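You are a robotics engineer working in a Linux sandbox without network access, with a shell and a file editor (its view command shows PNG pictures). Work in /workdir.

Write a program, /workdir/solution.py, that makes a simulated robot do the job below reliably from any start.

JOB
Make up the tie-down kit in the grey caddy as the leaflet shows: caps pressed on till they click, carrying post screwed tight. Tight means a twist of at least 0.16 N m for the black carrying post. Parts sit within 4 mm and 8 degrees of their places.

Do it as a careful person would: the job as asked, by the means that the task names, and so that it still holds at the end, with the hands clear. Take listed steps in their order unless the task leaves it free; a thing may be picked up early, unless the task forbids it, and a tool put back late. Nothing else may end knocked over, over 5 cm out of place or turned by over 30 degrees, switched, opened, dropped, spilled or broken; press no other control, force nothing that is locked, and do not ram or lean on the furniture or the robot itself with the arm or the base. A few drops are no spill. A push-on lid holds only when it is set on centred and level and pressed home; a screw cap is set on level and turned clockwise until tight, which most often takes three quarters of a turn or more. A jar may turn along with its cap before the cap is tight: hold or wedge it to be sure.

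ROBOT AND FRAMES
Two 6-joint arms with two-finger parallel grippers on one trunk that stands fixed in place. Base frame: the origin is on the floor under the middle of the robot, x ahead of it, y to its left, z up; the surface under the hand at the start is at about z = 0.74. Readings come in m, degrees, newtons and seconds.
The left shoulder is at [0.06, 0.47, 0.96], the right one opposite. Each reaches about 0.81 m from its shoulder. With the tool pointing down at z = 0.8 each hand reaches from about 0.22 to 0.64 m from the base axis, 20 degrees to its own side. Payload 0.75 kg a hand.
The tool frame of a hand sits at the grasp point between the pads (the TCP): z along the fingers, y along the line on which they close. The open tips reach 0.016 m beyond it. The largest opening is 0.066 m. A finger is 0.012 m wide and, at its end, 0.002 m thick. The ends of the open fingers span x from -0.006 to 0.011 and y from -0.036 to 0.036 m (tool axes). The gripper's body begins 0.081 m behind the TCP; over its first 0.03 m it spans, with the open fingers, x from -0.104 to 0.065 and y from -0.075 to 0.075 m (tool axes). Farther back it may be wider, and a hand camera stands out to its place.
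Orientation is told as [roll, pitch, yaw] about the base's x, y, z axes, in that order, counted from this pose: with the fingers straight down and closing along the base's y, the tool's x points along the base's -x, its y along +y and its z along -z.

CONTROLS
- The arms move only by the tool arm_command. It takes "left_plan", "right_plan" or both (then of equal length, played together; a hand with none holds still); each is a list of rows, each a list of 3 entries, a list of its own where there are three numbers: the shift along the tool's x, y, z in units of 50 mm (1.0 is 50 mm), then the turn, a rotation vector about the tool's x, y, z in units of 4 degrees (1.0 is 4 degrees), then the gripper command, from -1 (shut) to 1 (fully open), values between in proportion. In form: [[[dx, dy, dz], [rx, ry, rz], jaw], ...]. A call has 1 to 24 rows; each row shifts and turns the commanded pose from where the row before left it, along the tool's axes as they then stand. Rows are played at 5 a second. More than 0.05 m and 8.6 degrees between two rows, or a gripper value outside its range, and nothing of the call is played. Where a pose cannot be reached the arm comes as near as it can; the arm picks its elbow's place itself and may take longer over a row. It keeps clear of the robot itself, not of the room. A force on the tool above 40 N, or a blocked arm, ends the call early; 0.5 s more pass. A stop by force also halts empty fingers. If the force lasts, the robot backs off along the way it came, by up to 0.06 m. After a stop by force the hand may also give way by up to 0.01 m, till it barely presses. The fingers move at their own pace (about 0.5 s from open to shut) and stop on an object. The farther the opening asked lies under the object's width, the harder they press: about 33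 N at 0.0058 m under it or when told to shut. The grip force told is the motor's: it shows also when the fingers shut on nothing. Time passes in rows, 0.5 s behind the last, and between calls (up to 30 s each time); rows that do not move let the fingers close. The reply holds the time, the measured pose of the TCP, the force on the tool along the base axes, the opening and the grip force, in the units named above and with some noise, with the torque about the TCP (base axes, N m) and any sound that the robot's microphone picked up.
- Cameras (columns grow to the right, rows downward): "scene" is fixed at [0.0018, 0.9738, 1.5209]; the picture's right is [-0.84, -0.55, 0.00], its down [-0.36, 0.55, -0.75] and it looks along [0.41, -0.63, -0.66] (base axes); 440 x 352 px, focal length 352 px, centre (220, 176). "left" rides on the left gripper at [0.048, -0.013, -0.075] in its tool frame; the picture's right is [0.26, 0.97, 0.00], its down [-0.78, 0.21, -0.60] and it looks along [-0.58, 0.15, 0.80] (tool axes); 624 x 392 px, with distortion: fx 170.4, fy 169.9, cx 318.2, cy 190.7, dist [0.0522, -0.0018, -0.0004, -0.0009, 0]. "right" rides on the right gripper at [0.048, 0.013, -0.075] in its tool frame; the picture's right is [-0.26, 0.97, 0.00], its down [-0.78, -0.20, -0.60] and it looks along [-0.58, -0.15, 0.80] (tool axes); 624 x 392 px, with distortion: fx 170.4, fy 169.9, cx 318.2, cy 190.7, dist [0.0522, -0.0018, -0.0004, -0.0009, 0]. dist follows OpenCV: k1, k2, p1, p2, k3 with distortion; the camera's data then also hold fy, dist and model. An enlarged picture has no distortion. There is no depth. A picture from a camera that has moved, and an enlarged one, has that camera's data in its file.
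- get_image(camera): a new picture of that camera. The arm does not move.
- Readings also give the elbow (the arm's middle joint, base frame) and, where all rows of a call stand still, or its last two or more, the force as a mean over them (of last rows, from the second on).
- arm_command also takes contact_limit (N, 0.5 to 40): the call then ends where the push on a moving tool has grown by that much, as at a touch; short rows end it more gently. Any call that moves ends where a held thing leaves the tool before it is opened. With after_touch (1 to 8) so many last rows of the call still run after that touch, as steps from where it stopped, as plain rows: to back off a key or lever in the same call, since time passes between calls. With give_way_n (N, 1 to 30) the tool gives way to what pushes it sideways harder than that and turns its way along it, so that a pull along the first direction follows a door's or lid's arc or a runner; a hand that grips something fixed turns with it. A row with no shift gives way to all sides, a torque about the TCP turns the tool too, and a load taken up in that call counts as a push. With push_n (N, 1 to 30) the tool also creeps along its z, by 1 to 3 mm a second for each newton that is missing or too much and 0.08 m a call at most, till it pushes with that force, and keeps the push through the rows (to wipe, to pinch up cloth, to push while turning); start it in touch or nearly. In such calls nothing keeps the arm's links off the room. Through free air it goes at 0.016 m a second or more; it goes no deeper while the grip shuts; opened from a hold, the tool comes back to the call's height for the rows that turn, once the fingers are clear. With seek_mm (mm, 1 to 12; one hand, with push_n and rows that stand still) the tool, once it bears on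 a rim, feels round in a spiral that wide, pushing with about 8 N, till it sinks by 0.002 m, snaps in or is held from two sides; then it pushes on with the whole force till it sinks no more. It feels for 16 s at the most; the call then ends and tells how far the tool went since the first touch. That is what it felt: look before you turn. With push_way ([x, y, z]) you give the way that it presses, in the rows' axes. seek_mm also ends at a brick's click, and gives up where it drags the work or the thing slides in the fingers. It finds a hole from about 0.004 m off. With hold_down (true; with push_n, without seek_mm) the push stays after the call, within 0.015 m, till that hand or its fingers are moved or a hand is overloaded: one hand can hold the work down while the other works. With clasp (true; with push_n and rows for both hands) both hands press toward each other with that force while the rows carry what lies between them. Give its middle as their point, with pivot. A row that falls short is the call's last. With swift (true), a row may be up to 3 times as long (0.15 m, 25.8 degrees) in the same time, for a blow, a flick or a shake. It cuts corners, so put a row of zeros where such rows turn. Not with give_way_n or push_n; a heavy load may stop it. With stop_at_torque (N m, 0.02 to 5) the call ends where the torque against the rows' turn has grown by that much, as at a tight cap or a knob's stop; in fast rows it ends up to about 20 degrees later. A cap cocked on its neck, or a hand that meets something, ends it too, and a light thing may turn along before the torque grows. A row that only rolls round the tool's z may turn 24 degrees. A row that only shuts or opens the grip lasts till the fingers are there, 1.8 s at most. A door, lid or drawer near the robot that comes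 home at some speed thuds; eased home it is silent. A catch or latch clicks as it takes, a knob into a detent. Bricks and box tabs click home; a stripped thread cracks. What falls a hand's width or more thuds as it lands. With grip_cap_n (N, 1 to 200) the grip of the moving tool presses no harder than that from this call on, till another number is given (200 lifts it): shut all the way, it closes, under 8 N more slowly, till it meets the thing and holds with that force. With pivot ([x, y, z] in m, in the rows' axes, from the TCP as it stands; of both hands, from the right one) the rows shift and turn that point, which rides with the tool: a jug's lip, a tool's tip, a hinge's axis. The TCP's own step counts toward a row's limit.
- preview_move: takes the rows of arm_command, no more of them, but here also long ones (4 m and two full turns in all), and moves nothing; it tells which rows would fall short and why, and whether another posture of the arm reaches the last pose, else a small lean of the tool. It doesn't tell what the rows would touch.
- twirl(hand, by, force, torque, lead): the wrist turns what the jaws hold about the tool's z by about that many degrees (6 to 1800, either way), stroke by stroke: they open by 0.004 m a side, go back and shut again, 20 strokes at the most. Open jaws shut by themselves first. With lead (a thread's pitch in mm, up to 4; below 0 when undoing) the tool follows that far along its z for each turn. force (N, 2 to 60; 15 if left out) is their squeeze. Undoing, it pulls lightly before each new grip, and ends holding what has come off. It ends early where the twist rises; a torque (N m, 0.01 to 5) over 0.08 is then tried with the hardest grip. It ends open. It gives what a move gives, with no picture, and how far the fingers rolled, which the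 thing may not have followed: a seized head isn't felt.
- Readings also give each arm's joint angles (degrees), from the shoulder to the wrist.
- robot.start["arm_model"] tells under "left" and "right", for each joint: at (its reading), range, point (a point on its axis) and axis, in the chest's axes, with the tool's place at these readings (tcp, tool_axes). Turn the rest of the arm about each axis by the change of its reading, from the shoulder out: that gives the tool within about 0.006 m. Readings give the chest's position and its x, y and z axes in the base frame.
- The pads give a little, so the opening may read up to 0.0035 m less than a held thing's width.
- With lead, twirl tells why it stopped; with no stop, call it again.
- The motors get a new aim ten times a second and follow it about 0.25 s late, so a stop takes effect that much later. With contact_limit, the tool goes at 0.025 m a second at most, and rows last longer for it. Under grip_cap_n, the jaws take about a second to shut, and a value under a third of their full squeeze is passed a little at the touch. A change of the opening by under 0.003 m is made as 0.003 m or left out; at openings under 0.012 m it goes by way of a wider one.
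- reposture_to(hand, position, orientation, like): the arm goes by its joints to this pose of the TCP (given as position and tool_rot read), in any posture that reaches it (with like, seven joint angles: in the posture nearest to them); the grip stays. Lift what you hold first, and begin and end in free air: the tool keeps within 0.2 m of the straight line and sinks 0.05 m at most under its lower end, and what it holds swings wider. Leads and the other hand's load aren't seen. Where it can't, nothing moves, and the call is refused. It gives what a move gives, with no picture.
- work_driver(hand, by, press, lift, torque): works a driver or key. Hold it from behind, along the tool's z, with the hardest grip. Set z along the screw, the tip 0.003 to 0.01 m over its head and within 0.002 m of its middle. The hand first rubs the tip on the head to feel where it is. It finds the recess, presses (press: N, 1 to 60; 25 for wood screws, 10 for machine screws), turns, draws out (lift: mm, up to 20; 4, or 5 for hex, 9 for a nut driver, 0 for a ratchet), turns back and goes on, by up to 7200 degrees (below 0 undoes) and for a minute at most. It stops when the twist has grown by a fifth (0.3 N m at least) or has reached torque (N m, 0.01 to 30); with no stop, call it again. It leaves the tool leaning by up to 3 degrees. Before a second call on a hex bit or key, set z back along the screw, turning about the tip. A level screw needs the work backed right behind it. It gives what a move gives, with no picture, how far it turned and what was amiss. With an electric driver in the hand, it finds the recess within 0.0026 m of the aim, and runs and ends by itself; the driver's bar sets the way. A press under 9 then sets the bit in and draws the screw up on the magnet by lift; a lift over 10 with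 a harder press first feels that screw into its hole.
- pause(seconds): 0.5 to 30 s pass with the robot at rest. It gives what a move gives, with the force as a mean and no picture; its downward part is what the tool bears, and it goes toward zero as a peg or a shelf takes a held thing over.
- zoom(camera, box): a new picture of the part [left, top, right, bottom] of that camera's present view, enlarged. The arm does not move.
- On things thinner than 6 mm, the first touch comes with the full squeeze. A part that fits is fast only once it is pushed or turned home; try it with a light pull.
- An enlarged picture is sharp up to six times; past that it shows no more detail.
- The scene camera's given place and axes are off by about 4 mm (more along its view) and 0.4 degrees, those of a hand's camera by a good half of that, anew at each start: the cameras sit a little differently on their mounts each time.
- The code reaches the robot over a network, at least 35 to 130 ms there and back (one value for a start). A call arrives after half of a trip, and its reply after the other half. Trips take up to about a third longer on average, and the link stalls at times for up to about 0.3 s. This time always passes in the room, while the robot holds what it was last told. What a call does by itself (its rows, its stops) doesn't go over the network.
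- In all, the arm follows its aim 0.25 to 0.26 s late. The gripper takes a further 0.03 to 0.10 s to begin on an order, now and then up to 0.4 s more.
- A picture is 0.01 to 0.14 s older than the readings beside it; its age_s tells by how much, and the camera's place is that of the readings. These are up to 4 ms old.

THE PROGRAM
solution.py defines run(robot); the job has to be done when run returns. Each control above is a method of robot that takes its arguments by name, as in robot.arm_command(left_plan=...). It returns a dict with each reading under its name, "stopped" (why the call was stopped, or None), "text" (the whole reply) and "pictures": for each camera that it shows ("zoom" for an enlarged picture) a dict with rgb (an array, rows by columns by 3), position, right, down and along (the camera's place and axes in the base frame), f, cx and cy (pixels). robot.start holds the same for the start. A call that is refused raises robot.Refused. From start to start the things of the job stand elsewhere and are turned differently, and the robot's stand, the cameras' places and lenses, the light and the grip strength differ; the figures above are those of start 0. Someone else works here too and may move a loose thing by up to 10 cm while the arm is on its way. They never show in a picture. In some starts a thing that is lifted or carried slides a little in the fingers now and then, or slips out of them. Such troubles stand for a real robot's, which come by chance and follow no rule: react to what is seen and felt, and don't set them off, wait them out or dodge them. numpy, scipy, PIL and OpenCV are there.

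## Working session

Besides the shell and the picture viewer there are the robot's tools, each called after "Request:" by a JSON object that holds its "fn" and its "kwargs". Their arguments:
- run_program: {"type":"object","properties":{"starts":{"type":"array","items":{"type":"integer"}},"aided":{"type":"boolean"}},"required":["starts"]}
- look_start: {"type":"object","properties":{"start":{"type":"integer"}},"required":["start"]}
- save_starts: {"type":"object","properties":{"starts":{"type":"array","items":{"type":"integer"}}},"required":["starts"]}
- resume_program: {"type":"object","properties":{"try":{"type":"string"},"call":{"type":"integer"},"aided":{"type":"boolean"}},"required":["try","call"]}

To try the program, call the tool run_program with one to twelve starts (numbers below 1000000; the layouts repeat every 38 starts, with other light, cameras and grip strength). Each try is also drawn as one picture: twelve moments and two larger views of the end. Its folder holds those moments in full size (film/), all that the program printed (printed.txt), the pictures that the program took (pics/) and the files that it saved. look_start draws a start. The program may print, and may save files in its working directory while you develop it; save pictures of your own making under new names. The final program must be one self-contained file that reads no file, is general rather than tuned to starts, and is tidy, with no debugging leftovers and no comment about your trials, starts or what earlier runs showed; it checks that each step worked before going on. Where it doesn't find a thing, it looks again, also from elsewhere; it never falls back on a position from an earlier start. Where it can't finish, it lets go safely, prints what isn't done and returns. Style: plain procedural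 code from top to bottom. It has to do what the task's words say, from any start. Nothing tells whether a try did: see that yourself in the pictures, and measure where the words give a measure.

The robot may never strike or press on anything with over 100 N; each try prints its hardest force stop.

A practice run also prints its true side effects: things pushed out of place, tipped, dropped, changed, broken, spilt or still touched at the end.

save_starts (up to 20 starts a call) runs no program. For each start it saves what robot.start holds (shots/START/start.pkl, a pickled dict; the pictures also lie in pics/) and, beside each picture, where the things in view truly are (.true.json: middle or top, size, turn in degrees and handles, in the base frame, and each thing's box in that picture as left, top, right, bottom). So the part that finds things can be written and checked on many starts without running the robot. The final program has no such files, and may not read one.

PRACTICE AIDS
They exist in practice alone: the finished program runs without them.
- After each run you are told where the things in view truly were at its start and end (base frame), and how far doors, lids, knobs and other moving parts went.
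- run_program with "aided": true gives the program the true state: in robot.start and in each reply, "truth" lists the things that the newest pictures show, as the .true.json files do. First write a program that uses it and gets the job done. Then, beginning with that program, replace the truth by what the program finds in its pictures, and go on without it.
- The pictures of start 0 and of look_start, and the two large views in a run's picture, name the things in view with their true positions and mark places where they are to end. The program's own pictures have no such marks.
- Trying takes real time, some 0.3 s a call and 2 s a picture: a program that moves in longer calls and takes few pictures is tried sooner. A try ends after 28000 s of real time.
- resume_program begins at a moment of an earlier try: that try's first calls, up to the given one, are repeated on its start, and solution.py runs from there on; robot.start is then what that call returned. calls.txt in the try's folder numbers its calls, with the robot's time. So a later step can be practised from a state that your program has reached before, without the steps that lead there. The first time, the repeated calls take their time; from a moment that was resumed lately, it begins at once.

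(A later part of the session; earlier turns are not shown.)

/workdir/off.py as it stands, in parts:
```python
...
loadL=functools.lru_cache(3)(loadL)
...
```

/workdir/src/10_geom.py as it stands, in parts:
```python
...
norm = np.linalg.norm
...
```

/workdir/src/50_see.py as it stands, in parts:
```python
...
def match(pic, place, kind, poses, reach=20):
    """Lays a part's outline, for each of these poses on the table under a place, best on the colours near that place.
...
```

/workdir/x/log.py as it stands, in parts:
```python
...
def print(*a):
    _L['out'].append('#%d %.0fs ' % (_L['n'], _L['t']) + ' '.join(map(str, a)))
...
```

View /workdir/v/a.png

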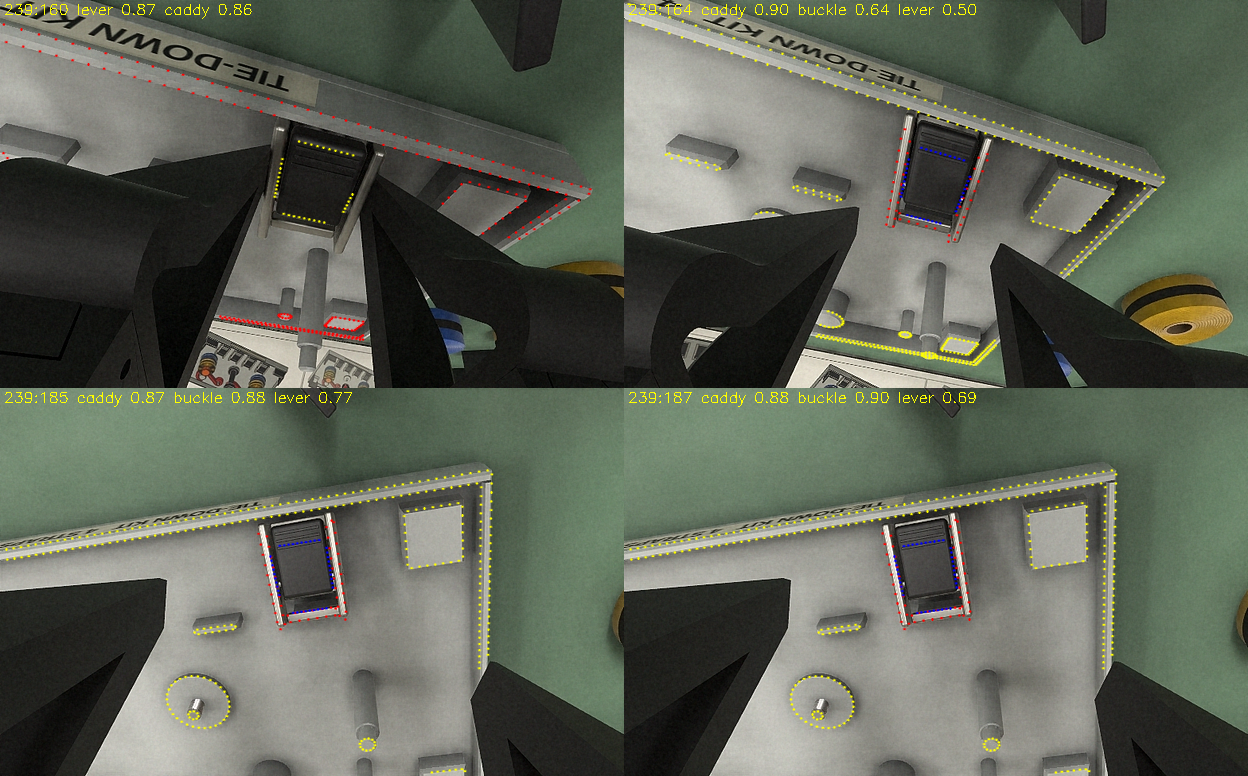

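```bash
cd /workdir && cat > t96.py <<'E'
import glob,re,numpy as np
np.set_printoptions(precision=2,suppress=True,linewidth=200)
R={}
for d in sorted(glob.glob('runs/03[5678]_*')):
    kind=None
    for l in open(d+'/out.txt'):
        m=re.match(r'#(\d+) \d+s (\w+): ([\d.]+) mm aside, ([-\d.]+) mm above, ([\d.]+)',l)
        if m: kind=m[2]; held=[float(x) for x in m.groups()[2:]]
        m=re.match(r'#(\d+) \d+s\s+let go: found ([\d.]+) ([\d.]+) mm aside, ([-\d.]+) mm above, ([\d.]+)',l)
        if m: R.setdefault(kind,[]).append((d[5:],m[1],[float(x) for x in m.groups()[1:]],held))
for k in ('buckle','guard'):
    X=np.array([r[2]+r[3] for r in R[k]]); print(k,len(X)); print(np.percentile(X,[0,2,10,50,90,98,100],axis=0))
    for r,x in zip(R[k],X):
        if (k=='buckle' and (x[2]>1.0 or x[1]>2.8 or x[3]>3.5 or x[5]>3)) or (k=='guard' and (x[0]<.6 or x[1]>3 or x[3]>5 or abs(x[2])>3.4)): print('  ',r[0],r[1],x)
E
python3 t96.py; grep -n "" runs/038_start242/out.txt | sed -n '/^[0-9]*:#5[89][0-9]/,$p' | cut -c1-170 | head -120
```

```text
buckle 176
[[ 0.02  0.2  -4.1   0.1   0.1  -2.5   0.1 ]
 [ 0.66  0.3  -3.1   0.3   0.2  -1.3   0.1 ]
 [ 0.76  0.5  -1.4   0.4   0.4  -0.2   0.3 ]
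 [ 0.86  1.2  -0.9   1.    1.    0.9   0.65]
 [ 0.96  2.3  -0.25  2.2   2.35  2.75  2.2 ]
 [ 1.    4.4   4.25  4.25  3.8   3.7   6.6 ]
 [ 1.    5.7   8.9   6.3   4.3   3.7  10.8 ]]
   035_start206 253 [ 0.85  5.7  -1.5   0.6   3.7  -2.5   0.7 ]
   035_start206 253 [ 0.88  1.7   2.4   0.7   3.7  -2.5   0.7 ]
   035_start210 200 [ 0.81  4.   -0.9   0.4   1.    3.7   0.4 ]
   035_start210 200 [0.95 3.4  8.9  6.3  1.   3.7  0.4 ]
   035_start210 221 [ 0.82  2.   -3.1   3.5   1.    3.7   0.4 ]
   035_start210 223 [ 0.78  3.   -1.8   1.9   1.    3.7   0.4 ]
   035_start211 306 [ 0.82  4.8  -0.6   1.6   0.5   1.3   0.4 ]
   035_start211 306 [0.95 5.5  6.5  2.1  0.5  1.3  0.4 ]
   035_start211 327 [0.97 1.3  3.7  3.3  0.5  1.3  0.4 ]
   035_start211 360 [ 0.67  4.1  -0.7   1.4   0.5   1.3   0.4 ]
   035_start211 360 [1.  2.1 6.6 2.9 0.5 1.3 0.4]
   036_start219 227 [ 0.81  2.1  -1.1   1.4   4.3   3.1   1.9 ]
   036_start221 158 [ 0.74  0.8  -1.3   2.1   3.9   3.5   0.7 ]
   037_start226 276 [ 0.87  0.7  -1.1   0.8   2.7   3.5   0.9 ]
   037_start229 209 [ 0.86  0.6  -1.8   4.    0.9   1.4   0.5 ]
   038_start236 160 [ 0.8  3.5 -1.   0.6  1.6  0.5  0.6]
   038_start238 238 [ 0.96  1.5  -4.1   2.    1.3   3.5   0.6 ]
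   038_start239 164 [0.64 4.7  4.7  4.5  1.   3.7  1.2 ]
   038_start239 185 [0.88 3.8  3.8  4.9  1.   3.7  1.2 ]
   038_start239 187 [0.9 3.7 3.8 5.5 1.  3.7 1.2]
guard 163
[[ 0.05  0.   -5.3   0.2   0.   -2.1   0.1 ]
 [ 0.34  0.1  -4.38  0.3   0.1  -0.58  0.3 ]
 [ 0.72  0.3  -3.3   0.4   0.4   0.02  0.4 ]
 [ 0.91  0.8  -2.2   0.9   1.1   1.5   0.9 ]
 [ 0.98  1.5  -0.96  2.3   2.2   2.98  1.9 ]
 [ 0.99  1.98  0.75  3.38  4.14  9.02  2.7 ]
 [ 0.99  3.2   2.    6.7   4.5   9.5   6.4 ]]
   035_start207 689 [ 0.94  0.4  -3.8   0.5   0.1   1.9   1.  ]
   035_start209 656 [ 0.84  0.3  -3.9   0.5   1.1   1.7   0.6 ]
   035_start210 697 [ 0.98  0.6  -5.3   0.8   0.5   1.9   0.9 ]
   035_start214 682 [ 0.27  1.3  -0.    6.7   4.5   9.5   1.5 ]
   035_start214 703 [ 0.05  1.8  -0.7   4.3   4.5   9.5   1.5 ]
   035_start214 707 [ 0.28  0.7  -0.1   0.8   4.5   9.5   1.5 ]
   035_start214 734 [ 0.09  1.8  -0.2   3.2   4.5   9.5   1.5 ]
   036_start214 732 [ 0.94  0.7  -3.8   1.3   0.4   0.9   0.8 ]
   037_start223 738 [ 0.93  1.5  -3.5   1.1   1.6   1.1   1.2 ]
   037_start224 721 [ 0.86  1.1  -3.7   0.9   1.8   0.4   1.4 ]
   037_start224 792 [ 0.51  0.4  -3.3   1.7   1.4  -0.3   1.1 ]
   037_start226 752 [0.63 3.2  2.   3.6  1.1  2.3  1.6 ]
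   037_start226 793 [ 0.9  0.1 -4.   1.4  0.1  1.2  0.5]
   037_start230 767 [ 0.97  0.7  -3.5   0.6   0.5   1.6   0.5 ]
   037_start231 743 [ 0.56  0.8  -0.7   2.3   0.8   1.2   0.6 ]
   037_start231 807 [ 0.84  1.3  -5.    1.3   2.5  -1.    2.2 ]
   037_start231 829 [ 0.74  0.4  -3.8   1.6   0.6  -0.6   0.9 ]
   037_start232 894 [ 0.69  0.8  -3.5   1.4   1.6  -0.5   0.7 ]
   038_start233 725 [ 0.82  0.5  -3.8   0.9   0.6   1.5   1.8 ]
   038_start237 781 [ 0.77  0.1  -4.5   1.3   0.7   1.    0.7 ]
   038_start238 896 [ 0.95  1.5  -3.7   0.7   1.4   0.4   1.  ]
   038_start240 702 [ 0.94  1.9  -5.2   2.6   0.3   0.5   1.4 ]
72:#591 904s cap: 0.4 mm aside, 2.2 mm above, 0.7 degrees off its seat
73:#595 909s    let go: found 0.78 0.5 mm aside, 2.8 mm above, 0.1 degrees
74:#602 919s    ! arm_command {'heard': 'snap'} 
75:#605 922s    let go: found 0.83 0.4 mm aside, 0.7 mm above, 0.2 degrees
76:#605 922s   plan guard [283.7 622.8 762.5]  cost 0.1 left w4 tilt 1 stop None
77:#610 931s   plan guard [282.2 620.6 762.5]  cost 0.1 left w4 tilt 1 stop None
78:#624 952s guard: 0.7 mm aside, 2.1 mm above, 0.9 degrees off its seat
79:#628 957s    let go: found 0.88 0.6 mm aside, -1.8 mm above, 0.6 degrees
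80:#628 957s   plan guard [309.2 488.6 762.5]  cost 0.6 left w4 tilt 10 stop None
81:#632 964s   plan guard [306.8 484.6 762.5]  cost 0.6 left w4 tilt 10 stop None
82:#649 990s guard: 6.6 mm aside, 20.8 mm above, 1.5 degrees off its seat
83:#655 995s    held moved [ 2.8  0.2  0.7 -0.5 -0.2 -0.1] [0.52, 0.8, 0.74, 0.5, 0.38, 0.57, 0.76, 0.36, 0.75]
84:#658 997s    held moved [-2.7 -0.2 -0.6  0.5  0.2  0.1] [0.88]
85:#665 1004s    held moved [-0.7  0.7  4.  -0.5  1.7 -0.3] [0.58, 0.62, 0.58, 0.76, 0.66, 0.74, 0.83, 0.58, 0.59]
86:#665 1004s guard: 2.2 mm aside, -2.1 mm above, 1.9 degrees off its seat
87:#669 1009s    let go: found 0.95 0.5 mm aside, -2.6 mm above, 0.7 degrees
88:#669 1009s   plan guard [464.  590.8 762.5]  cost 0.4 left w4 tilt 1 stop None
89:#675 1026s the guard isn't where it was
90:#691 1052s   plan guard [420.6 885.1 762.5]  cost 0.5 left w4 tilt 1 stop None
91:#695 1059s   plan guard [421.3 884.7 762.5]  cost 0.5 left w4 tilt 1 stop None
92:#713 1085s guard: 6.6 mm aside, 18.0 mm above, 1.5 degrees off its seat
93:#723 1094s guard: 1.1 mm aside, 1.4 mm above, 2.3 degrees off its seat
94:#727 1099s    let go: found 0.97 0.6 mm aside, -2.3 mm above, 0.8 degrees
95:#814 1210s survey [458.5 303.6 179.6] guard(481,437|0.49) post(327,-1|0.77) ?? 
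96:#814 1210s    left [-1.1 -0.  -0.5 -0.9 -0.  -0.   2.3  0.1  0.8 -1.6 -0.3  0.3  0.1  0.   0. ] [ 3.1  3.  -3.6]
97:#814 1210s    right [ 1.1  0.   0.3 -0.2 -0.3  0.5  0.3  1.3 -0.6 -1.5 -0.2  0.2 -0.4  0.  -0. ] [-3.1 -1.9  1.7]
98:#814 1210s   stray? guard 0.11 [562.8 381.5 778. ] lean 30 in [([0.594, 0.379, 0.77], -180.0, 0)]
99:#814 1210s   stray? guard 0.01 [568.6 341.8 796. ] lean 15 in []
100:#814 1210s   stray? guard 0.54 [461.  412.5 758. ] lean 60 out [([0.459, 0.431, 0.761], 101.0, 90)]
101:#814 1210s   stray? guard -0.23 [471.6 490.1 795.7] lean 90 out []
102:#814 1210s   stray? guard 0.46 [457.3 411.3 758. ] lean 60 out [([0.459, 0.431, 0.761], 101.0, 90)]
103:#814 1210s   stray? guard -0.18 [519.3 233.9 778.8] lean 45 in []
104:#814 1210s   stray? guard 0.10 [375.  365.8 778. ] lean 30 in []
105:#814 1210s   stray? guard 0.19 [340.  422.4 767.2] lean 15 out []
106:#814 1210s   plan guard [481.1 436.5 762.5]  cost 0.1 left w4 tilt 1 stop None
107:#819 1250s the guard isn't where it was
108:#834 1271s   plan guard [466.9 405.7 762.5]  cost 0.1 left w4 tilt 1 stop None
109:#838 1280s the guard isn't where it was
110:#853 1299s   plan guard [454.5 437.5 762.5]  cost 0.1 left w4 tilt 1 stop None
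111:#857 1307s the guard isn't where it was
112:#872 1328s   stray? guard 0.61 [458.3 420.2 742.8] lean 90 out [([0.459, 0.431, 0.761], 101.0, 90)]
113:#872 1328s   stray? guard 0.44 [445.9 424.9 749.4] lean 75 out [([0.459, 0.431, 0.761], 101.0, 90)]
114:#872 1328s   stray? guard 0.20 [138.6 179.4 742.8] lean 90 out []
115:#872 1328s   stray? guard -0.00 [785.6  70.7 742.8] lean 90 out []
116:#872 1328s   stray? guard 0.51 [724.2 754.2 755.9] lean 90 out []
117:#872 1328s   plan guard [458.3 420.2 742.8] STRAY cost 32.6 left w48 tilt 42 stop [469.5 508. ]
118:#877 1368s   plan guard [461.7 420.3 742.8] STRAY cost 32.6 left w48 tilt 42 stop [469.5 508. ]
119:#883 1378s the grip missed the guard
120:#899 1403s   stray? guard 0.74 [458.4 429.7 761. ] lean 90 out [([0.459, 0.431, 0.761], 101.0, 90)]
121:#899 1403s   stray? guard -0.07 [420.7 410.1 760.8] lean 90 out []
122:#899 1403s   stray? guard 0.51 [326.9 382.2 770.5] lean 1 in []
123:#899 1403s   stray? guard 0.20 [144.5 189.7 742.8] lean 90 out []
124:#899 1403s   stray? guard -0.06 [754.6  70.8 742.8] lean 90 out []
125:#899 1403s   stray? guard 0.36 [711.8 689.6 786.2] lean 90 out []
126:#986 1543s survey [458.7 303.8 179.7] post(327,-4|0.77) ?? buckle(455,431|0.67)
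127:#986 1543s    left [-1.1 -0.  -0.3 -0.9 -0.  -0.   2.2  0.1  0.8 -1.6 -0.4  0.5  0.1 -0.   0. ] [ 3.1  3.  -3.6]
128:#986 1543s    right [ 1.1  0.   0.2 -0.2 -0.3  0.5  0.3  1.2 -0.6 -1.5 -0.2  0.2 -0.4  0.1 -0. ] [-3.1 -1.9  1.7]
129:#986 1543s   stray? guard 0.50 [459.8 410.3 758. ] lean 60 out [([0.459, 0.431, 0.761], 101.0, 90)]
130:#986 1543s   stray? guard 0.52 [458.3 422.5 742.8] lean 90 out [([0.459, 0.431, 0.761], 101.0, 90)]
131:#986 1543s   stray? guard 0.37 [443.9 420.8 773.2] lean 45 out [([0.459, 0.431, 0.761], 101.0, 90)]
132:#986 1543s   stray? guard -0.24 [549.1 529.8 742.8] lean 90 out []
133:#986 1543s   stray? guard -0.01 [567.7 341.8 797.4] lean 15 in []
134:#986 1543s   stray? guard 0.19 [335.5 388.6 770.5] lean 1 in []
135:#986 1543s   stray? guard -0.15 [359.6 334.3 750.8] lean 90 in []
136:#986 1543s   stray? guard -0.04 [370.3 311.1 750.8] lean 90 in []
137:#986 1543s   plan guard [458.3 422.5 742.8] STRAY cost 34.2 left w48 tilt 42 stop [445.5 544. ]
138:#991 1585s   plan guard [461.  420.4 742.8] STRAY cost 34.9 left w48 tilt 35 stop [445.5 544. ]
139:#997 1594s the grip missed the guard
140:#1013 1620s   stray? guard 0.62 [460.8 427.1 761. ] lean 90 out [([0.459, 0.431, 0.761], 101.0, 90)]
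141:#1013 1620s   stray? guard 0.45 [440.2 421.7 768.7] lean 90 out [([0.459, 0.431, 0.761], 101.0, 90)]
142:#1013 1620s   stray? guard 0.43 [327.6 383.8 770.5] lean 1 in []
143:#1013 1620s   stray? guard 0.16 [145.9 186.2 742.8] lean 90 out []
144:#1013 1620s   stray? guard 0.38 [709.7 686.6 783.8] lean 90 out []
145:#1100 1759s survey [458.5 303.8 179.6] post(326,-7|0.78) ?? buckle(457,434|0.65)
146:#1100 1759s    left [-1.1  0.  -0.2 -0.9 -0.   0.   2.2  0.   0.8 -1.6 -0.4  0.6  0.  -0.   0. ] [ 3.1  3.  -3.6]
147:#1100 1759s    right [ 1.1 -0.   0.3 -0.2 -0.3  0.4  0.3  1.2 -0.6 -1.5 -0.2  0.2 -0.4  0.1 -0. ] [-3.1 -1.9  1.7]
148:#1100 1759s   stray? guard 0.58 [460.8 414.1 758. ] lean 60 out [([0.459, 0.431, 0.761], 101.0, 90)]
149:#1100 1759s   stray? guard 0.56 [460.2 430.9 761. ] lean 90 out [([0.459, 0.431, 0.761], 101.0, 90)]
150:#1100 1759s   stray? guard -0.15 [484.4 486.  796.2] lean 90 out []
151:#1100 1759s   stray? guard 0.23 [336.6 386.9 776.2] lean 15 in []
152:#1100 1759s   stray? guard 0.04 [563.5 354.4 795.7] lean 30 in []
153:#1100 1759s   stray? guard -0.05 [367.  334.6 776.2] lean 15 in []
154:#1100 1759s   stray? guard -0.09 [302.8 265.1 742.8] lean 90 in []
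155:#1100 1759s   stray? guard -0.06 [503.8 227.3 771.8] lean 45 in []
156:#1100 1759s   plan guard [460.8 414.1 758. ] STRAY cost 10.1 left w13 tilt 35 stop [468.3 549.3]
157:#1104 1796s   plan guard [460.9 411.  758. ] STRAY cost 10.1 left w13 tilt 35 stop [468.3 549.3]
158:#1110 1805s the grip missed the guard
159:#1125 1827s   stray? guard 0.55 [460.3 427.  758. ] lean 60 out [([0.456, 0.437, 0.761], -80.0, 90)]
160:#1125 1827s   stray? guard 0.40 [434. 427. 770.] lean 30 out [([0.456, 0.437, 0.761], -80.0, 90)]
161:#1125 1827s   stray? guard 0.52 [327.4 385.4 770.5] lean 1 in []
162:#1125 1827s   stray? guard 0.49 [327.2 386.7 770.5] lean 1 in []
163:#1125 1827s   stray? guard 0.32 [426.1 213.  750.8] lean 90 in []
164:#1125 1827s   stray? guard -0.18 [584.7 176.  749.4] lean 75 out []
165:#1125 1827s   stray? guard 0.17 [157.1 203.  742.8] lean 90 out []
166:#1125 1827s   stray? guard 0.51 [691.8 656.2 795.5] lean 90 out []
167:#1125 1827s no way to take the guard to its place
168:#1140 1872s   stray? guard 0.31 [716.5 718.5 779. ] lean 90 out []
169:#1227 1988s survey [458.6 303.8 179.7] post(327,-1|0.77) ?? buckle(456,435|0.69)
170:#1227 1988s    left [-1.1  0.  -0.1 -0.9 -0.1  0.1  2.2  0.   0.8 -1.5 -0.5  0.6  0.  -0.   0. ] [ 3.1  3.  -3.6]
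171:#1227 1988s    right [ 1.1 -0.   0.4 -0.2 -0.3  0.4  0.3  1.2 -0.6 -1.5 -0.2  0.3 -0.4  0.1 -0. ] [-3.1 -1.9  1.7]
172:#1227 1988s   stray? guard 0.25 [607.7 883.6 795. ] lean 90 out []
173:#1227 1988s   stray? guard -0.23 [505.3 519.1 758.1] lean 90 out []
174:#1227 1988s   stray? guard 0.39 [751.3 784.5 761. ] lean 90 out []
175:#1227 1988s   stray? guard 0.28 [595.8 378.9 766.8] lean 45 in [([0.594, 0.379, 0.77], -180.0, 0)]
176:#1227 1988s   stray? guard 0.29 [750.7 790.7 773.8] lean 1 out []
177:#1227 1988s   stray? guard 0.58 [455.9 436.6 761. ] lean 90 out [([0.456, 0.437, 0.761], -80.0, 90)]
178:#1227 1988s   stray? guard 0.44 [452.6 423.7 750.2] lean 90 out [([0.456, 0.437, 0.761], -80.0, 90)]
179:#1227 1988s   stray? guard -0.01 [567.  342.6 798.5] lean 15 in []
180:#1227 1988s   plan guard [455.9 436.6 761. ] STRAY cost 5.6 left w7 tilt 35 stop [464.  550.4]
181:#1232 2028s   plan guard [457.2 437.3 761. ] STRAY cost 5.4 left w7 tilt 42 stop [464. 552.]
182:#1242 2045s    held moved [ 3.  -0.6  1.3  0.5 -4.8  0.3] [0.61, 0.45, 0.37, 0.85, 0.85, 0.56, 0.2, 0.36, 0.84]
183:#1248 2054s   plan guard [464.  552.  762.5]  cost 0.2 left w4 tilt 1 stop None
184:#1252 2059s   plan guard [465.6 551.5 762.5]  cost 0.3 left w4 tilt 1 stop None
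185:#1256 2065s   plan guard [466.1 550.8 762.5]  cost 0.1 left w4 tilt 1 stop None
186:#1273 2086s guard: 1.1 mm aside, 14.1 mm above, 2.1 degrees off its seat
187:#1289 2101s    held moved [-0.5  0.4  1.  -0.5  8.  -0.5] [0.3, 0.41, 0.36, 0.34, 0.63, 0.4, 0.64, 0.57, 0.38]
188:#1289 2101s guard: 4.1 mm aside, 15.1 mm above, 7.9 degrees off its seat
189:#1304 2115s    held moved [-0.4  0.1 -0.8  0.5 14.1  0.9] [0.19, 0.88, 0.88, 0.67, 0.52, 0.38, 0.88, 0.88, 0.67]
190:#1304 2115s guard: 5.5 mm aside, 13.3 mm above, 13.5 degrees off its seat
191:#1317 2127s guard: 5.9 mm aside, 15.8 mm above, 1.7 degrees off its seat
```

```bash
cd /workdir && grep -n "" runs/038_start242/out.txt | sed -n '191,$p' | cut -c1-170 | head -60; python3 - <<'E'
exec(open('off.py').read())
L=loadL('038_start242'); prev={}
for n,(name,k,r) in enumerate(L['calls'],1):
    for t in r.get('truth') or []:
        if 'guard' in t['name']:
            s=(t['name'],tuple(np.round(np.array(t['centre'])*1000).astype(int)),t['yaw'],t['tilt'])
            if n>600 and name=='zoom' and not any(norm(np.array(s[1])-o[1])<4 and abs(s[2]-o[2])<6 for o in prev.get('g',[])):
                prev.setdefault('g',[]).append(s); print(n,s)
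E
```

```text
191:#1317 2127s guard: 5.9 mm aside, 15.8 mm above, 1.7 degrees off its seat
192:#1327 2136s guard: 3.2 mm aside, 16.1 mm above, 0.5 degrees off its seat
193:#1333 2141s    held moved [-1.  -0.3 -0.5  0.8  4.1 -0. ] [0.61, 0.59, 0.66, 0.59, 0.6, 0.73, 0.54, 0.61, 0.93]
194:#1339 2147s guard: 2.2 mm aside, 0.7 mm above, 0.9 degrees off its seat
195:#1343 2152s    let go: found 0.99 1.3 mm aside, -2.0 mm above, 1.0 degrees
196:#1343 2152s   plan post [326.8  -1.3 758.3]  cost 8.2 right w40 tilt 15 stop [276. -44.]
197:#1351 2170s   plan post [328.1  -1.8 758. ]  cost 8.3 right w40 tilt 15 stop [276. -44.]
198:#1366 2197s   plan post [276. -44. 791.]  cost 0.0 left w40 tilt 1 stop None
199:#1372 2210s   plan post [274.1 -42.4 791. ]  cost 0.0 left w40 tilt 1 stop None
200:#1390 2234s post: 0.2 mm aside, 4.8 mm above, 0.3 degrees off its seat
201:#1440 2400s    ! arm_command {'stopped in row 7 (left hand)': 'the torque grew by the amount asked; the commanded pose is now the measured one'} 
202:#1451 2410s    let go: found 0.90 0.2 mm aside, 0.8 mm above, 0.1 degrees
203:#1453 2415s The kit is made up.
605 ('black corner guard', (np.int64(422), np.int64(438), np.int64(761)), 26.0, 90)
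605 ('black corner guard', (np.int64(283), np.int64(619), np.int64(762)), 107.0, 0)
605 ('black corner guard', (np.int64(421), np.int64(884), np.int64(762)), -119.0, 0)
605 ('black corner guard', (np.int64(308), np.int64(484), np.int64(762)), 9.0, 0)
620 ('black corner guard', (np.int64(327), np.int64(230), np.int64(801)), 0.0, 0)
624 ('black corner guard', (np.int64(325), np.int64(229), np.int64(771)), -1.0, 1)
642 ('black corner guard', (np.int64(459), np.int64(431), np.int64(761)), 101.0, 90)
642 ('black corner guard', (np.int64(592), np.int64(227), np.int64(797)), 89.0, 0)
649 ('black corner guard', (np.int64(601), np.int64(228), np.int64(788)), 90.0, 1)
652 ('black corner guard', (np.int64(602), np.int64(226), np.int64(798)), 90.0, 2)
655 ('black corner guard', (np.int64(596), np.int64(228), np.int64(798)), 90.0, 0)
665 ('black corner guard', (np.int64(595), np.int64(229), np.int64(770)), 90.0, 0)
705 ('black corner guard', (np.int64(595), np.int64(379), np.int64(801)), 180.0, 1)
713 ('black corner guard', (np.int64(600), np.int64(378), np.int64(788)), -180.0, 0)
716 ('black corner guard', (np.int64(600), np.int64(378), np.int64(799)), -180.0, 1)
723 ('black corner guard', (np.int64(594), np.int64(379), np.int64(771)), 180.0, 1)
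727 ('black corner guard', (np.int64(594), np.int64(379), np.int64(770)), -180.0, 0)
1117 ('black corner guard', (np.int64(456), np.int64(437), np.int64(761)), -80.0, 90)
1242 ('black corner guard', (np.int64(463), np.int64(553), np.int64(773)), 90.0, 180)
1265 ('black corner guard', (np.int64(327), np.int64(377), np.int64(801)), 0.0, 180)
1273 ('black corner guard', (np.int64(329), np.int64(378), np.int64(785)), 0.0, 179)
1276 ('black corner guard', (np.int64(331), np.int64(378), np.int64(801)), 0.0, 179)
1279 ('black corner guard', (np.int64(328), np.int64(381), np.int64(801)), 0.0, 178)
1292 ('black corner guard', (np.int64(329), np.int64(379), np.int64(805)), 1.0, 172)
1317 ('black corner guard', (np.int64(327), np.int64(382), np.int64(787)), 1.0, 175)
1339 ('black corner guard', (np.int64(326), np.int64(378), np.int64(772)), 0.0, 179)
1451 ('black corner guard', (np.int64(332), np.int64(375), np.int64(770)), 0.0, 180)
1451 ('black corner guard', (np.int64(331), np.int64(226), np.int64(770)), 0.0, 0)
1451 ('black corner guard', (np.int64(599), np.int64(375), np.int64(770)), 180.0, 0)
1451 ('black corner guard', (np.int64(600), np.int64(225), np.int64(770)), 90.0, 0)
```

```bash
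cd /workdir && python3 - <<'E'
exec(open('off.py').read())
L=loadL('038_start242'); prev={}
for n,(name,k,r) in enumerate(L['calls'],1):
    for t in r.get('truth') or []:
        if 'guard' in t['name']:
            s=(t['name'],[int(v) for v in np.round(np.array(t['centre'])*1000)],t['yaw'],t['tilt'])
            if n<650 and name=='zoom' and not any(norm(np.array(s[1])-o[1])<4 and abs(s[2]-o[2])<6 for o in prev.get('g',[])):
                prev.setdefault('g',[]).append(s); print(n,s)
            if name=='zoom' and norm(np.array(s[1])[:2]-[464,591])<10: last=n
print('last seen upright',last)
E
grep -n "" runs/038_start242/out.txt | sed -n '1,72p' | cut -c1-150; cat cc.py
```

```text
8 ('black corner guard', [464, 589, 762], 45.0, 0)
8 ('black corner guard', [283, 619, 762], 107.0, 0)
8 ('black corner guard', [421, 884, 762], -119.0, 0)
8 ('black corner guard', [308, 484, 762], 9.0, 0)
537 ('black corner guard', [384, 537, 762], 46.0, 0)
585 ('black corner guard', [422, 438, 761], 26.0, 90)
620 ('black corner guard', [327, 230, 801], 0.0, 0)
624 ('black corner guard', [325, 229, 771], -1.0, 1)
642 ('black corner guard', [459, 431, 761], 101.0, 90)
642 ('black corner guard', [592, 227, 797], 89.0, 0)
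649 ('black corner guard', [601, 228, 788], 90.0, 1)
last seen upright 533
1:#133 166s survey [458.7 304.1 179.7] blue(492,476|0.73) blue(531,798|0.73) buckle(304,140|0.84) buckle(341,-114|0.84) buckle(480,-144|0.83) buckle(4
2:#133 166s    left [-1.  -0.2  0.3 -0.8 -0.   0.1  2.2 -0.   0.8 -1.4 -0.4  0.5 -0.  -0.1  0. ] [ 3.1  3.  -3.6]
3:#133 166s    right [ 1.   0.2  0.1 -0.2 -0.3  0.4  0.2  1.3 -0.6 -1.2 -0.3  0.3 -0.3  0.  -0. ] [-3.1 -1.9  1.7]
4:#133 166s   plan buckle [304.2 140.  747. ]  cost 0.2 left w34 tilt 1 stop None
5:#139 208s   plan buckle [307.1 138.3 747. ]  cost 0.1 left w34 tilt 1 stop None
6:#154 229s buckle: 0.6 mm aside, 0.9 mm above, 0.5 degrees off its seat
7:#158 234s    let go: found 0.88 1.4 mm aside, -1.2 mm above, 1.6 degrees
8:#158 234s   plan buckle [ 340.5 -113.6  747. ]  cost 3.6 right w34 tilt 10 stop [272. 116.]
9:#164 251s   plan buckle [ 338.6 -114.2  747. ]  cost 3.5 right w34 tilt 10 stop [ 276. -104.]
10:#174 266s    held moved [-2.3  0.1 -0.4 -0.1  6.2  0.7] [0.67, 0.9, 0.95, 0.95, 0.9, 0.88]
11:#179 275s   plan buckle [ 276. -104.  747.]  cost 0.8 left w34 tilt 10 stop None
12:#187 290s   plan buckle [ 277.1 -105.5  747. ]  cost 0.8 left w34 tilt 10 stop None
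13:#204 316s buckle: 4.5 mm aside, 11.7 mm above, 0.7 degrees off its seat
14:#207 318s    held moved [ 0.6 -0.1 -0.6  0.5 -4.2  0.2] [0.74, 0.94, 0.94, 0.94, 0.94, 0.94]
15:#215 325s buckle: 2.7 mm aside, 1.7 mm above, 0.7 degrees off its seat
16:#219 330s    let go: found 0.93 0.6 mm aside, -0.8 mm above, 1.0 degrees
17:#219 330s   plan buckle [ 480.2 -144.5  747. ]  cost 3.6 right w34 tilt 10 stop [272. 116.]
18:#226 348s   plan buckle [ 480.8 -145.3  747. ]  cost 3.5 right w34 tilt 10 stop [ 276. -104.]
19:#235 363s    held moved [-1.6  0.1 -1.2 -0.3  6.  -1. ] [0.71, 0.93, 0.93, 0.93, 0.94, 0.99]
20:#241 374s   plan buckle [ 276. -104.  747.]  cost 0.8 left w34 tilt 10 stop None
21:#249 389s   plan buckle [ 276.8 -104.9  747. ]  cost 0.8 left w34 tilt 10 stop None
22:#266 414s buckle: 0.6 mm aside, 0.8 mm above, 1.5 degrees off its seat
23:#270 419s    let go: found 0.92 0.8 mm aside, -0.4 mm above, 1.6 degrees
24:#270 419s   plan buckle [ 409.1 -187.1  747. ]  cost 3.6 right w34 tilt 10 stop [272. 116.]
25:#278 438s   plan buckle [ 409.6 -187.3  747. ]  cost 3.6 right w34 tilt 10 stop [272. 116.]
26:#292 462s   plan buckle [272. 116. 747.]  cost 0.2 left w34 tilt 1 stop None
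27:#299 476s   plan buckle [272.6 116.5 747. ]  cost 0.1 left w34 tilt 1 stop None
28:#315 498s buckle: 0.1 mm aside, 0.9 mm above, 1.5 degrees off its seat
29:#319 503s    let go: found 0.84 1.1 mm aside, -1.4 mm above, 1.5 degrees
30:#319 503s   plan hook [429.3 121.8 743.9]  cost 0.1 left w8 tilt 1 stop None
31:#323 514s   plan hook [429.5 121.1 744. ]  cost 0.1 left w8 tilt 1 stop None
32:#336 530s hook: 0.5 mm aside, 1.5 mm above, 0.3 degrees off its seat
33:#340 535s    let go: found 0.93 0.6 mm aside, 1.2 mm above, 2.0 degrees
34:#340 535s   plan hook [461.4  17.8 743.9]  cost 1.0 left w8 tilt 10 stop None
35:#345 548s   plan hook [460.5  15.4 744. ]  cost 1.1 left w8 tilt 10 stop None
36:#362 570s hook: 1.2 mm aside, 2.1 mm above, 1.5 degrees off its seat
37:#366 575s    let go: found 0.95 0.6 mm aside, 1.3 mm above, 1.6 degrees
38:#366 575s   plan hook [557.4  79.5 743.9]  cost 1.9 left w44 tilt 10 stop None
39:#370 582s   plan hook [556.2  77.3 744. ]  cost 1.9 left w44 tilt 10 stop None
40:#383 597s hook: 0.6 mm aside, -0.1 mm above, 0.7 degrees off its seat
41:#387 602s    let go: found 0.82 0.9 mm aside, 0.7 mm above, 0.8 degrees
42:#387 602s   plan hook [ 577.7 -137.5  743.9]  cost 4.4 right w8 tilt 20 stop [320. 112.]
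43:#393 618s   plan hook [ 577.7 -138.6  744. ]  cost 4.4 right w8 tilt 20 stop [320. 112.]
44:#409 645s   plan hook [320.1 111.8 744. ]  cost 0.0 left w8 tilt 1 stop None
45:#416 659s   plan hook [321.3 112.8 744. ]  cost 0.0 left w8 tilt 1 stop None
46:#430 677s hook: 0.9 mm aside, 2.3 mm above, 0.9 degrees off its seat
47:#434 682s    let go: found 0.86 1.0 mm aside, 1.3 mm above, 0.9 degrees
48:#434 682s   plan blue [492.3 476.  752.4]  cost 0.0 left w54 tilt 1 stop None
49:#438 687s   plan blue [492.  475.  752.4]  cost 0.0 left w54 tilt 1 stop None
50:#456 711s blue: 1.3 mm aside, 1.1 mm above, 0.5 degrees off its seat
51:#460 716s    let go: found 0.79 1.3 mm aside, 0.4 mm above, 0.2 degrees
52:#460 716s   plan blue [531.5 798.1 752.4]  cost 0.3 left w54 tilt 10 stop None
53:#464 723s   plan blue [530.7 796.  752.4]  cost 0.3 left w54 tilt 10 stop None
54:#483 753s blue: 1.3 mm aside, 0.4 mm above, 0.2 degrees off its seat
55:#487 758s    let go: found 0.67 0.9 mm aside, 0.3 mm above, 0.2 degrees
56:#487 758s   plan yellow [417.3 713.1 752.4]  cost 0.0 left w54 tilt 1 stop None
57:#491 764s   plan yellow [416.2 711.3 752.4]  cost 0.0 left w54 tilt 1 stop None
58:#506 788s yellow: 1.1 mm aside, 0.8 mm above, 0.1 degrees off its seat
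59:#510 792s    let go: found 0.85 1.0 mm aside, -0.0 mm above, 0.4 degrees
60:#510 792s   plan yellow [606.2 516.1 752.4]  cost 0.1 left w54 tilt 1 stop None
61:#514 798s   plan yellow [603.3 513.6 752.4]  cost 0.1 left w54 tilt 1 stop None
62:#529 820s yellow: 0.8 mm aside, 1.0 mm above, 0.1 degrees off its seat
63:#533 825s    let go: found 0.92 0.6 mm aside, 0.7 mm above, 0.5 degrees
64:#533 825s   plan cap [577.4 670.  747.2]  cost 0.2 left w30 tilt 10 stop None
65:#537 832s   plan cap [577.4 669.2 747.2]  cost 0.2 left w30 tilt 10 stop None
66:#552 853s cap: 0.9 mm aside, 3.0 mm above, 0.4 degrees off its seat
67:#556 858s    let go: found 0.92 0.4 mm aside, 3.8 mm above, 0.5 degrees
68:#567 869s    ! arm_command {'heard': 'snap'} 
69:#570 872s    let go: found 0.89 0.3 mm aside, 1.0 mm above, 0.0 degrees
70:#570 872s   plan cap [291.8 906.6 747.2]  cost 0.1 left w30 tilt 1 stop None
71:#575 880s   plan cap [293.2 903.6 747.2]  cost 0.1 left w30 tilt 1 stop None
72:#591 904s cap: 0.4 mm aside, 2.2 mm above, 0.7 degrees off its seat
# cc.py run lo hi : the calls with readings
import sys,pickle,numpy as np
np.set_printoptions(precision=1,suppress=True,linewidth=200)
L=pickle.load(open('runs/%s/L.pkl'%sys.argv[1],'rb')); G={g['call']:g for g in L['lag']}
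for n in range(int(sys.argv[2]),int(sys.argv[3])+1):
    name,k,r=L['calls'][n-1]
    if name=='zoom': print(n,'zoom',k['camera']); continue
    h=k.get('hand') or ('left' if 'left_plan' in k else 'right')
    print(n,name[:5],h,len(k.get(h+'_plan',[])),G[n]['by'] if n in G else '',np.array(r[h+'_position'])*1000,np.array(r[h+'_tool_rot']),'F',np.array(r[h+'_force']),'gap %.1f'%(r[h+'_finger_gap']*1000),(r['stopped'] or '')[:40], (G[n]['q']-G[n]['goal'])*57.3 if n in G else '')
```

```bash
cd /workdir && cat src/70_do.py; python3 cc.py 038_start242 533 556 | cut -c1-150
```

```text
# ---------------------------------------------------------------- getting about and looking round

VIEWS = {"left": ((-20, 0.3, -15, 0), (10, 0.3, -15, 0), (10, 0.3, -15, 45), (10, 0.3, 0, 30), (0, 0.4, 10, 0),
                  (0, 0.55, 20, 0), (-15, 0.55, 20, 0), (-60, 0.55, 20, -90), (-45, 0.4, 10, 0),
                  (-45, 0.42, -15, 135), (-5, 0.38, -15, 155)),
         "right": ((-20, 0.3, -15, 0), (-30, 0.3, -15, -45), (-45, 0.3, -15, -45), (-60, 0.5, 15, 45),
                   (-50, 0.55, 20, 0), (-40, 0.5, 15, 45), (-35, 0.5, 15, 0), (-45, 0.42, -15, -135), (-5, 0.38, -15, -155))}


def posture(hand, outward, radius, tilt, turn=0, z=1.0):
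    """A pose of the tool in its arm's plane; the angles are in degrees."""
    x, y, _ = shoulder(hand)
    return (flat(x, y, z, outward * SIDE[hand] * DEG) @ shift(radius, 0, 0)
            @ spin(1, -tilt * DEG) @ DOWN @ spin(2, turn * DEG))


def swing(hand, goal, gap=None):
    """Goes by the joints to a pose high above the table, from another one."""
    arms[hand]["parked"] = False
    follow(hand, sweep(hand, arms[hand]["q"], joints_for(hand, goal)), gap)


def routes(hand, start, goal):
    """Ways between two poses of the tool: by the joints, or turning about one axis either way round; also bent aside."""
    t = np.linspace(0, 1, 41)[:, None]
    a, b = (within_limits(joints_for(hand, T)) for T in (start, goal))
    ways = [true_tool(hand, a + (b - a) * t)]
    turn = Rotation.from_matrix(goal[:3, :3] @ start[:3, :3].T).as_rotvec()
    for whole in (turn, turn * (1 - 2 * np.pi / (norm(turn) + 1e-9))):
        ways.append(start + (goal - start) * t[..., None])
        ways[-1][:, :3, :3] = Rotation.from_rotvec(whole * t).as_matrix() @ start[:3, :3]
    for aside in np.vstack([np.zeros(3), ring(0, 0, 0, 70, 8), ring(0, 0, 0, 140, 8)]):
        for way in ways:
            poses = way.copy()
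            poses[:, :3, 3] += aside * np.sin(np.pi * t)
            yield poses


def travel(hand, goal, gap=None):
    """Takes the hand to a pose, over all that stands in the way. A load is carried slowly, level and low."""
    arm, start = arms[hand], tool(hand)
    load, points = arm["load"], HAND_POINTS + OPENING * max(arm["gap"], gap or 0)
    if load:
        points = np.vstack([points, apply(load["held"], POINTS[load["kind"]][::len(POINTS[load["kind"]]) // 40 + 1])])
    margin, step, slope = (0.014, 0.022, 1.0) if load else (0.03, 0.035, 0.6)
    best = (np.inf,)
    for poses in routes(hand, start, goal):
        X = placed(poses, points)
        lift = (TABLE + height_at("around", X) + margin - X[..., 2]).max(1)
        needed = poses[:, 2, 3] + (lift if load else np.maximum(lift, 0))
        needed[[0, -1]] = np.maximum(needed, poses[:, 2, 3])[[0, -1]]
        way = np.cumsum(np.r_[0, norm(np.diff(X[..., :2], axis=0), axis=2).mean(1)])
        poses[:, 2, 3] = (needed - slope * np.clip(np.abs(way - way[:, None]) - 0.01, 0, None)).max(1)
        wanted = joints_for(hand, poses)
        q = within_limits(wanted)
        tools = true_tool(hand, q)
        X = placed(tools, points)
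        rows = np.maximum(norm(np.diff(poses[:, :3, 3], axis=0), axis=1) / step,
                          np.abs(np.diff(q, axis=0)).max(1) / (7.5 * DEG))
        risk = 1 + 8 * overhang(X)
        if load:
            carried = poses @ load["held"]
            risk += ((X[..., 2].min(1) - TABLE) / 0.03 + 1.5 * over_caddy(carried[:, :3, 3], 0.02)
                     + lean_of(load["kind"], carried) / (20 * DEG))
        grazes = (X[..., 2] - TABLE < height_at("around", X) + margin / 2).any(1) | (off_robot(tools) < 3 * MM)
        cost = rows @ risk[1:] + 500 * grazes.sum() + 300 * np.abs(q - wanted).max() + 1000 * (rows.max() > 4)
        if cost < best[0]:
            best = cost, poses, q, np.cumsum(np.r_[0, rows + 1e-6])
    _, poses, q, times = best
    across = list(np.stack([np.interp(eased(times[-1]) * times[-1], times, angles) for angles in q.T], 1))
    up, down = (line(hand, A, B, step) if norm(A - B) > 2 * MM else [] for A, B in ((start, poses[0]), (poses[-1], goal)))
    arm["parked"] = False
    follow(hand, up + across + down, gap)
    resync(hand, arm["aim"])


def park(hand):
    if not arms[hand]["parked"]:
        (travel if "heights" in cell else swing)(hand, posture(hand, -5, 0.25, 0, 0, 1.03))
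        arms[hand]["parked"] = True


def clear_way_for(hand):
    park(HANDS[1 - HANDS.index(hand)])


def look_round(hand):
    """Wide pictures from high above this hand's half of the table."""
    clear_way_for(hand)
    pics = []
    for view in VIEWS[hand]:
        (travel if "heights" in cell else swing)(hand, posture(hand, *view), OPEN)
        stay(hand)
        pics.append(look(hand))
        if "mat" not in arms[hand]:
            arms[hand]["tips"].append(look(hand, tool(hand)[:3, 3], 2.2))
    if "mat" not in arms[hand]:
        arms[hand]["mat"] = mat_colour(pics)
        calibrate_fingers(arms[hand]["tips"])
    return pics


def learn_from(pic):
    """Learns from a picture that should show the caddy; returns whether it shows that the caddy isn't there."""
    if share_in_view(pic, caddy_pose()) < 0.3:
        return False
    T, found, info = sight_caddy(pic, caddy_pose(), True)
    return not (found > 0.55 and learn(pic, T, info))


def calibrate(hand):
    """Looks at the caddy from postures like those of the work, to learn how far off this arm's readings are."""
    clear_way_for(hand)
    views = (0, 0.1, 0, 0), (8, 0.04, 0, 60), (-8, 0.04, 0, -60), (0, 0.12, 30, 0), (0, 0.16, 15, 0)
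    for aside, short, tilt, turn in views:
        middle = caddy_pose()[:3, 3]
        x, y = middle[:2] - shoulder(hand)[:2]
        outward = (np.arctan2(y, x) / DEG - aside) * SIDE[hand]
        radius = min(np.hypot(x, y) - short, 0.52 + 0.004 * tilt)
        goal = posture(hand, outward, radius, tilt, turn, np.clip(0.71 + 0.75 * (np.hypot(x, y) - radius), 0.88, 1.0))
        if costs(hand, goal[None], OPEN)[0] < 5:
            travel(hand, goal)
            stay(hand)
            if learn_from(look(hand, middle, 1.3)) and learn_from(look(hand)):
                find_caddy(hand)


def survey():
    """Finds the caddy, the loose parts and the bare table."""
    pics = look_round("right") + look_round("left")
    if not locate_caddy(pics):
        raise Trouble("the caddy wasn't found")
    for pic in pics:
        learn_from(pic)
    for hand in HANDS:
        if not arms[hand].get("calibrated"):
            map_table(pics)
            draw_heights()
            calibrate(hand)
            arms[hand]["calibrated"] = True
    map_table(pics)
    loose[:] = doubtful[:] = []
    note_parts(pics)
    for kind, pose in [("caddy", caddy_pose())] + [(part["kind"], part["pose"]) for part in loose]:
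        clear_ground(kind, pose)
    cell["was bare"] = cell["bare"] | cell.get("was bare", False)
    return pics


def clear_ground(kind, pose):
    """Ground that a known thing covers or hides isn't unknown."""
    hull = cv2.convexHull(np.round((apply(pose, POINTS[kind])[:, :2] - ORIGIN) / GRID)[:, ::-1].astype(np.int32))
    cell["bare"] |= (grown(cv2.fillConvexPoly(np.zeros_like(cell["table"]), hull, 1), 5) & cell["table"]) > 0


def look_near(hand, place, count=3):
    """Wide pictures from above a place of the table: the clearest view first, and then from well apart."""
    clear_way_for(hand)
    arm = arms[hand]
    x, y = place[:2] - shoulder(hand)[:2]
    far = np.hypot(x, y)
    views = np.array([posture(hand, (np.arctan2(y, x) + aside / far) / DEG * SIDE[hand], np.clip(far - short, 0.22, 0.56),
                              np.clip((far - 0.45) * 100, 0, 25), turn, 0.92)
                      for short in (0.12, 0.04, -0.03, -0.09) for aside in (-0.07, 0, 0.07) for turn in (-45, 0, 45)])
    worth = -np.minimum(costs(hand, views, OPEN), 20) - 3 * norm(views[:, :2, 3] - place[:2], axis=1)
    round_about = place + np.vstack([ring(0, 0, 0, r) for r in (10, 30, 60, 100)])[None]
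    for n, q in enumerate(joints_for(hand, views)):
        view = dict(arm["lens"], hand=hand, q=q, gap=arm["gap"] if arm["load"] else OPEN, load=arm["load"])
        worth[n] += 8 * lifted(view, hidden(view) == 0, round_about).mean()
    pics = []
    for _ in range(count):
        view = views[worth.argmax()]
        travel(hand, view, None if arm["load"] else OPEN)
        stay(hand)
        pics.append(look(hand))
        worth -= 30 * np.clip(0.12 - norm(views[:, :2, 3] - view[:2, 3], axis=1), 0, None)
    return pics


def find_caddy(hand):
    """Finds the caddy again after it has been moved."""
    before = caddy_pose()
    if not locate_caddy(look_near(hand, before[:3, 3])):
        raise Trouble("the caddy wasn't found")
    clear_ground("caddy", caddy_pose())
    draw_heights()
533 zoom left
534 arm_c left 21 take [571.  671.6 806.5] [-2.4 -9.8 17.9] F [-0.3 -0.4  2.4] gap 65.9  [ 0.2  0.2 -0.1 -0.3  0.4  0.6]
535 repos left 0  [571.  671.7 806.2] [-2.4 -9.9 17.9] F [2.1 0.2 1.9] gap 65.9  
536 arm_c left 1 take [570.9 671.6 806. ] [-2.4 -9.8 17.9] F [1.4 1.  1.9] gap 65.9  [-0.   0.1 -0.1  0.   0.1 -0. ]
537 zoom left
538 arm_c left 3 grip [575.3 672.1 782.8] [ -2.3 -10.   17.9] F [-6.1 -2.7  2.9] gap 42.8  [ 0.2 -0.2  0.4 -0.2  0.   0.1]
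539 arm_c left 3 align [576.3 672.3 772.5] [ -2.3 -10.   17.9] F [-6.9 -2.6  1.2] gap 42.8  [ 0.2  0.1  0.  -0.3  0.1  0.2]
540 arm_c left 5 lower [577.  672.3 759. ] [ -2.2 -10.1  18. ] F [-5.9 -1.7  1.5] gap 42.8  [ 0.1  0.  -0.1 -0.2  0.2 -0. ]
541 arm_c left 3 grip [579.  672.1 759.1] [ -2.1 -10.6  17.9] F [0.8 0.4 2. ] gap 28.1  [-0.1  0.  -0.   0.1 -0.5 -0. ]
542 arm_c left 4 take [580.4 671.9 777.1] [ -2.  -10.9  17.9] F [ 2.9  1.5 -2.7] gap 28.1  [-0.1 -0.1 -0.2  0.1 -0.4 -0.3]
543 arm_c left 24  [555.4 307.6 843.3] [ -2.  -10.5 -26.9] F [-7.2  2.  -0.3] gap 28.1  
544 arm_c left 1 insert [556.3 305.  843.9] [ -2.  -10.5 -27.2] F [-6.6  2.9  0.7] gap 28.1  [ 0.  -0.   0.1  0.3  0.2 -0.3]
545 repos left 0  [556.6 304.7 844. ] [ -2.  -10.5 -27.2] F [-6.7  2.5 -0.6] gap 28.1  
546 arm_c left 1 look_at_load [556.7 304.6 844.1] [ -2.  -10.5 -27.2] F [-5.3  2.4  0.3] gap 28.1  [-0.  0. -0.  0.  0. -0.]
547 zoom left
548 arm_c left 3 align [555.5 306.  832.3] [ -2.3 -10.5 -27.2] F [ 2.5 -0.4  1.5] gap 28.1  [ 0.1  0.2 -0.3 -0.   0.3  0. ]
549 arm_c left 5 lower [556.3 305.4 820.8] [ -2.4 -10.6 -27.2] F [ 0.9 -1.6  4.7] gap 28.1  [ 0.1  0.1 -0.6 -0.2  0.6  0.2]
550 arm_c left 2 lower [556.1 305.5 821. ] [ -2.2 -11.  -26.8] F [ 4.6 -1.1 -2.4] gap 28.1  [-0.  -0.2 -0.   0.  -0.1 -0.4]
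551 arm_c left 1 look_at_load [556.  305.5 821.1] [ -2.2 -11.  -26.8] F [ 4.8 -1.2 -3.2] gap 28.1  [-0. -0.  0.  0. -0. -0.]
552 zoom left
553 arm_c left 3 let_go [555.4 305.5 821.3] [ -2.2 -10.9 -27. ] F [ 1.7 -0.7 -2.1] gap 34.0  [-0.1 -0.  -0.1  0.   0.2  0.1]
554 arm_c left 7 let_go [555.4 304.9 861.5] [ -2.1 -10.8 -27. ] F [-1.3  0.8 -4.1] gap 34.0  [-0.1  0.1 -0.2  0.3  0.2 -0.5]
555 arm_c left 2 on_seat [556.2 304.3 864.5] [ -2.1 -11.1 -27. ] F [ 3.  -0.8 -2.8] gap 50.2  [-0.  -0.2 -0.2 -0.1  0.1 -0. ]
556 zoom left
```

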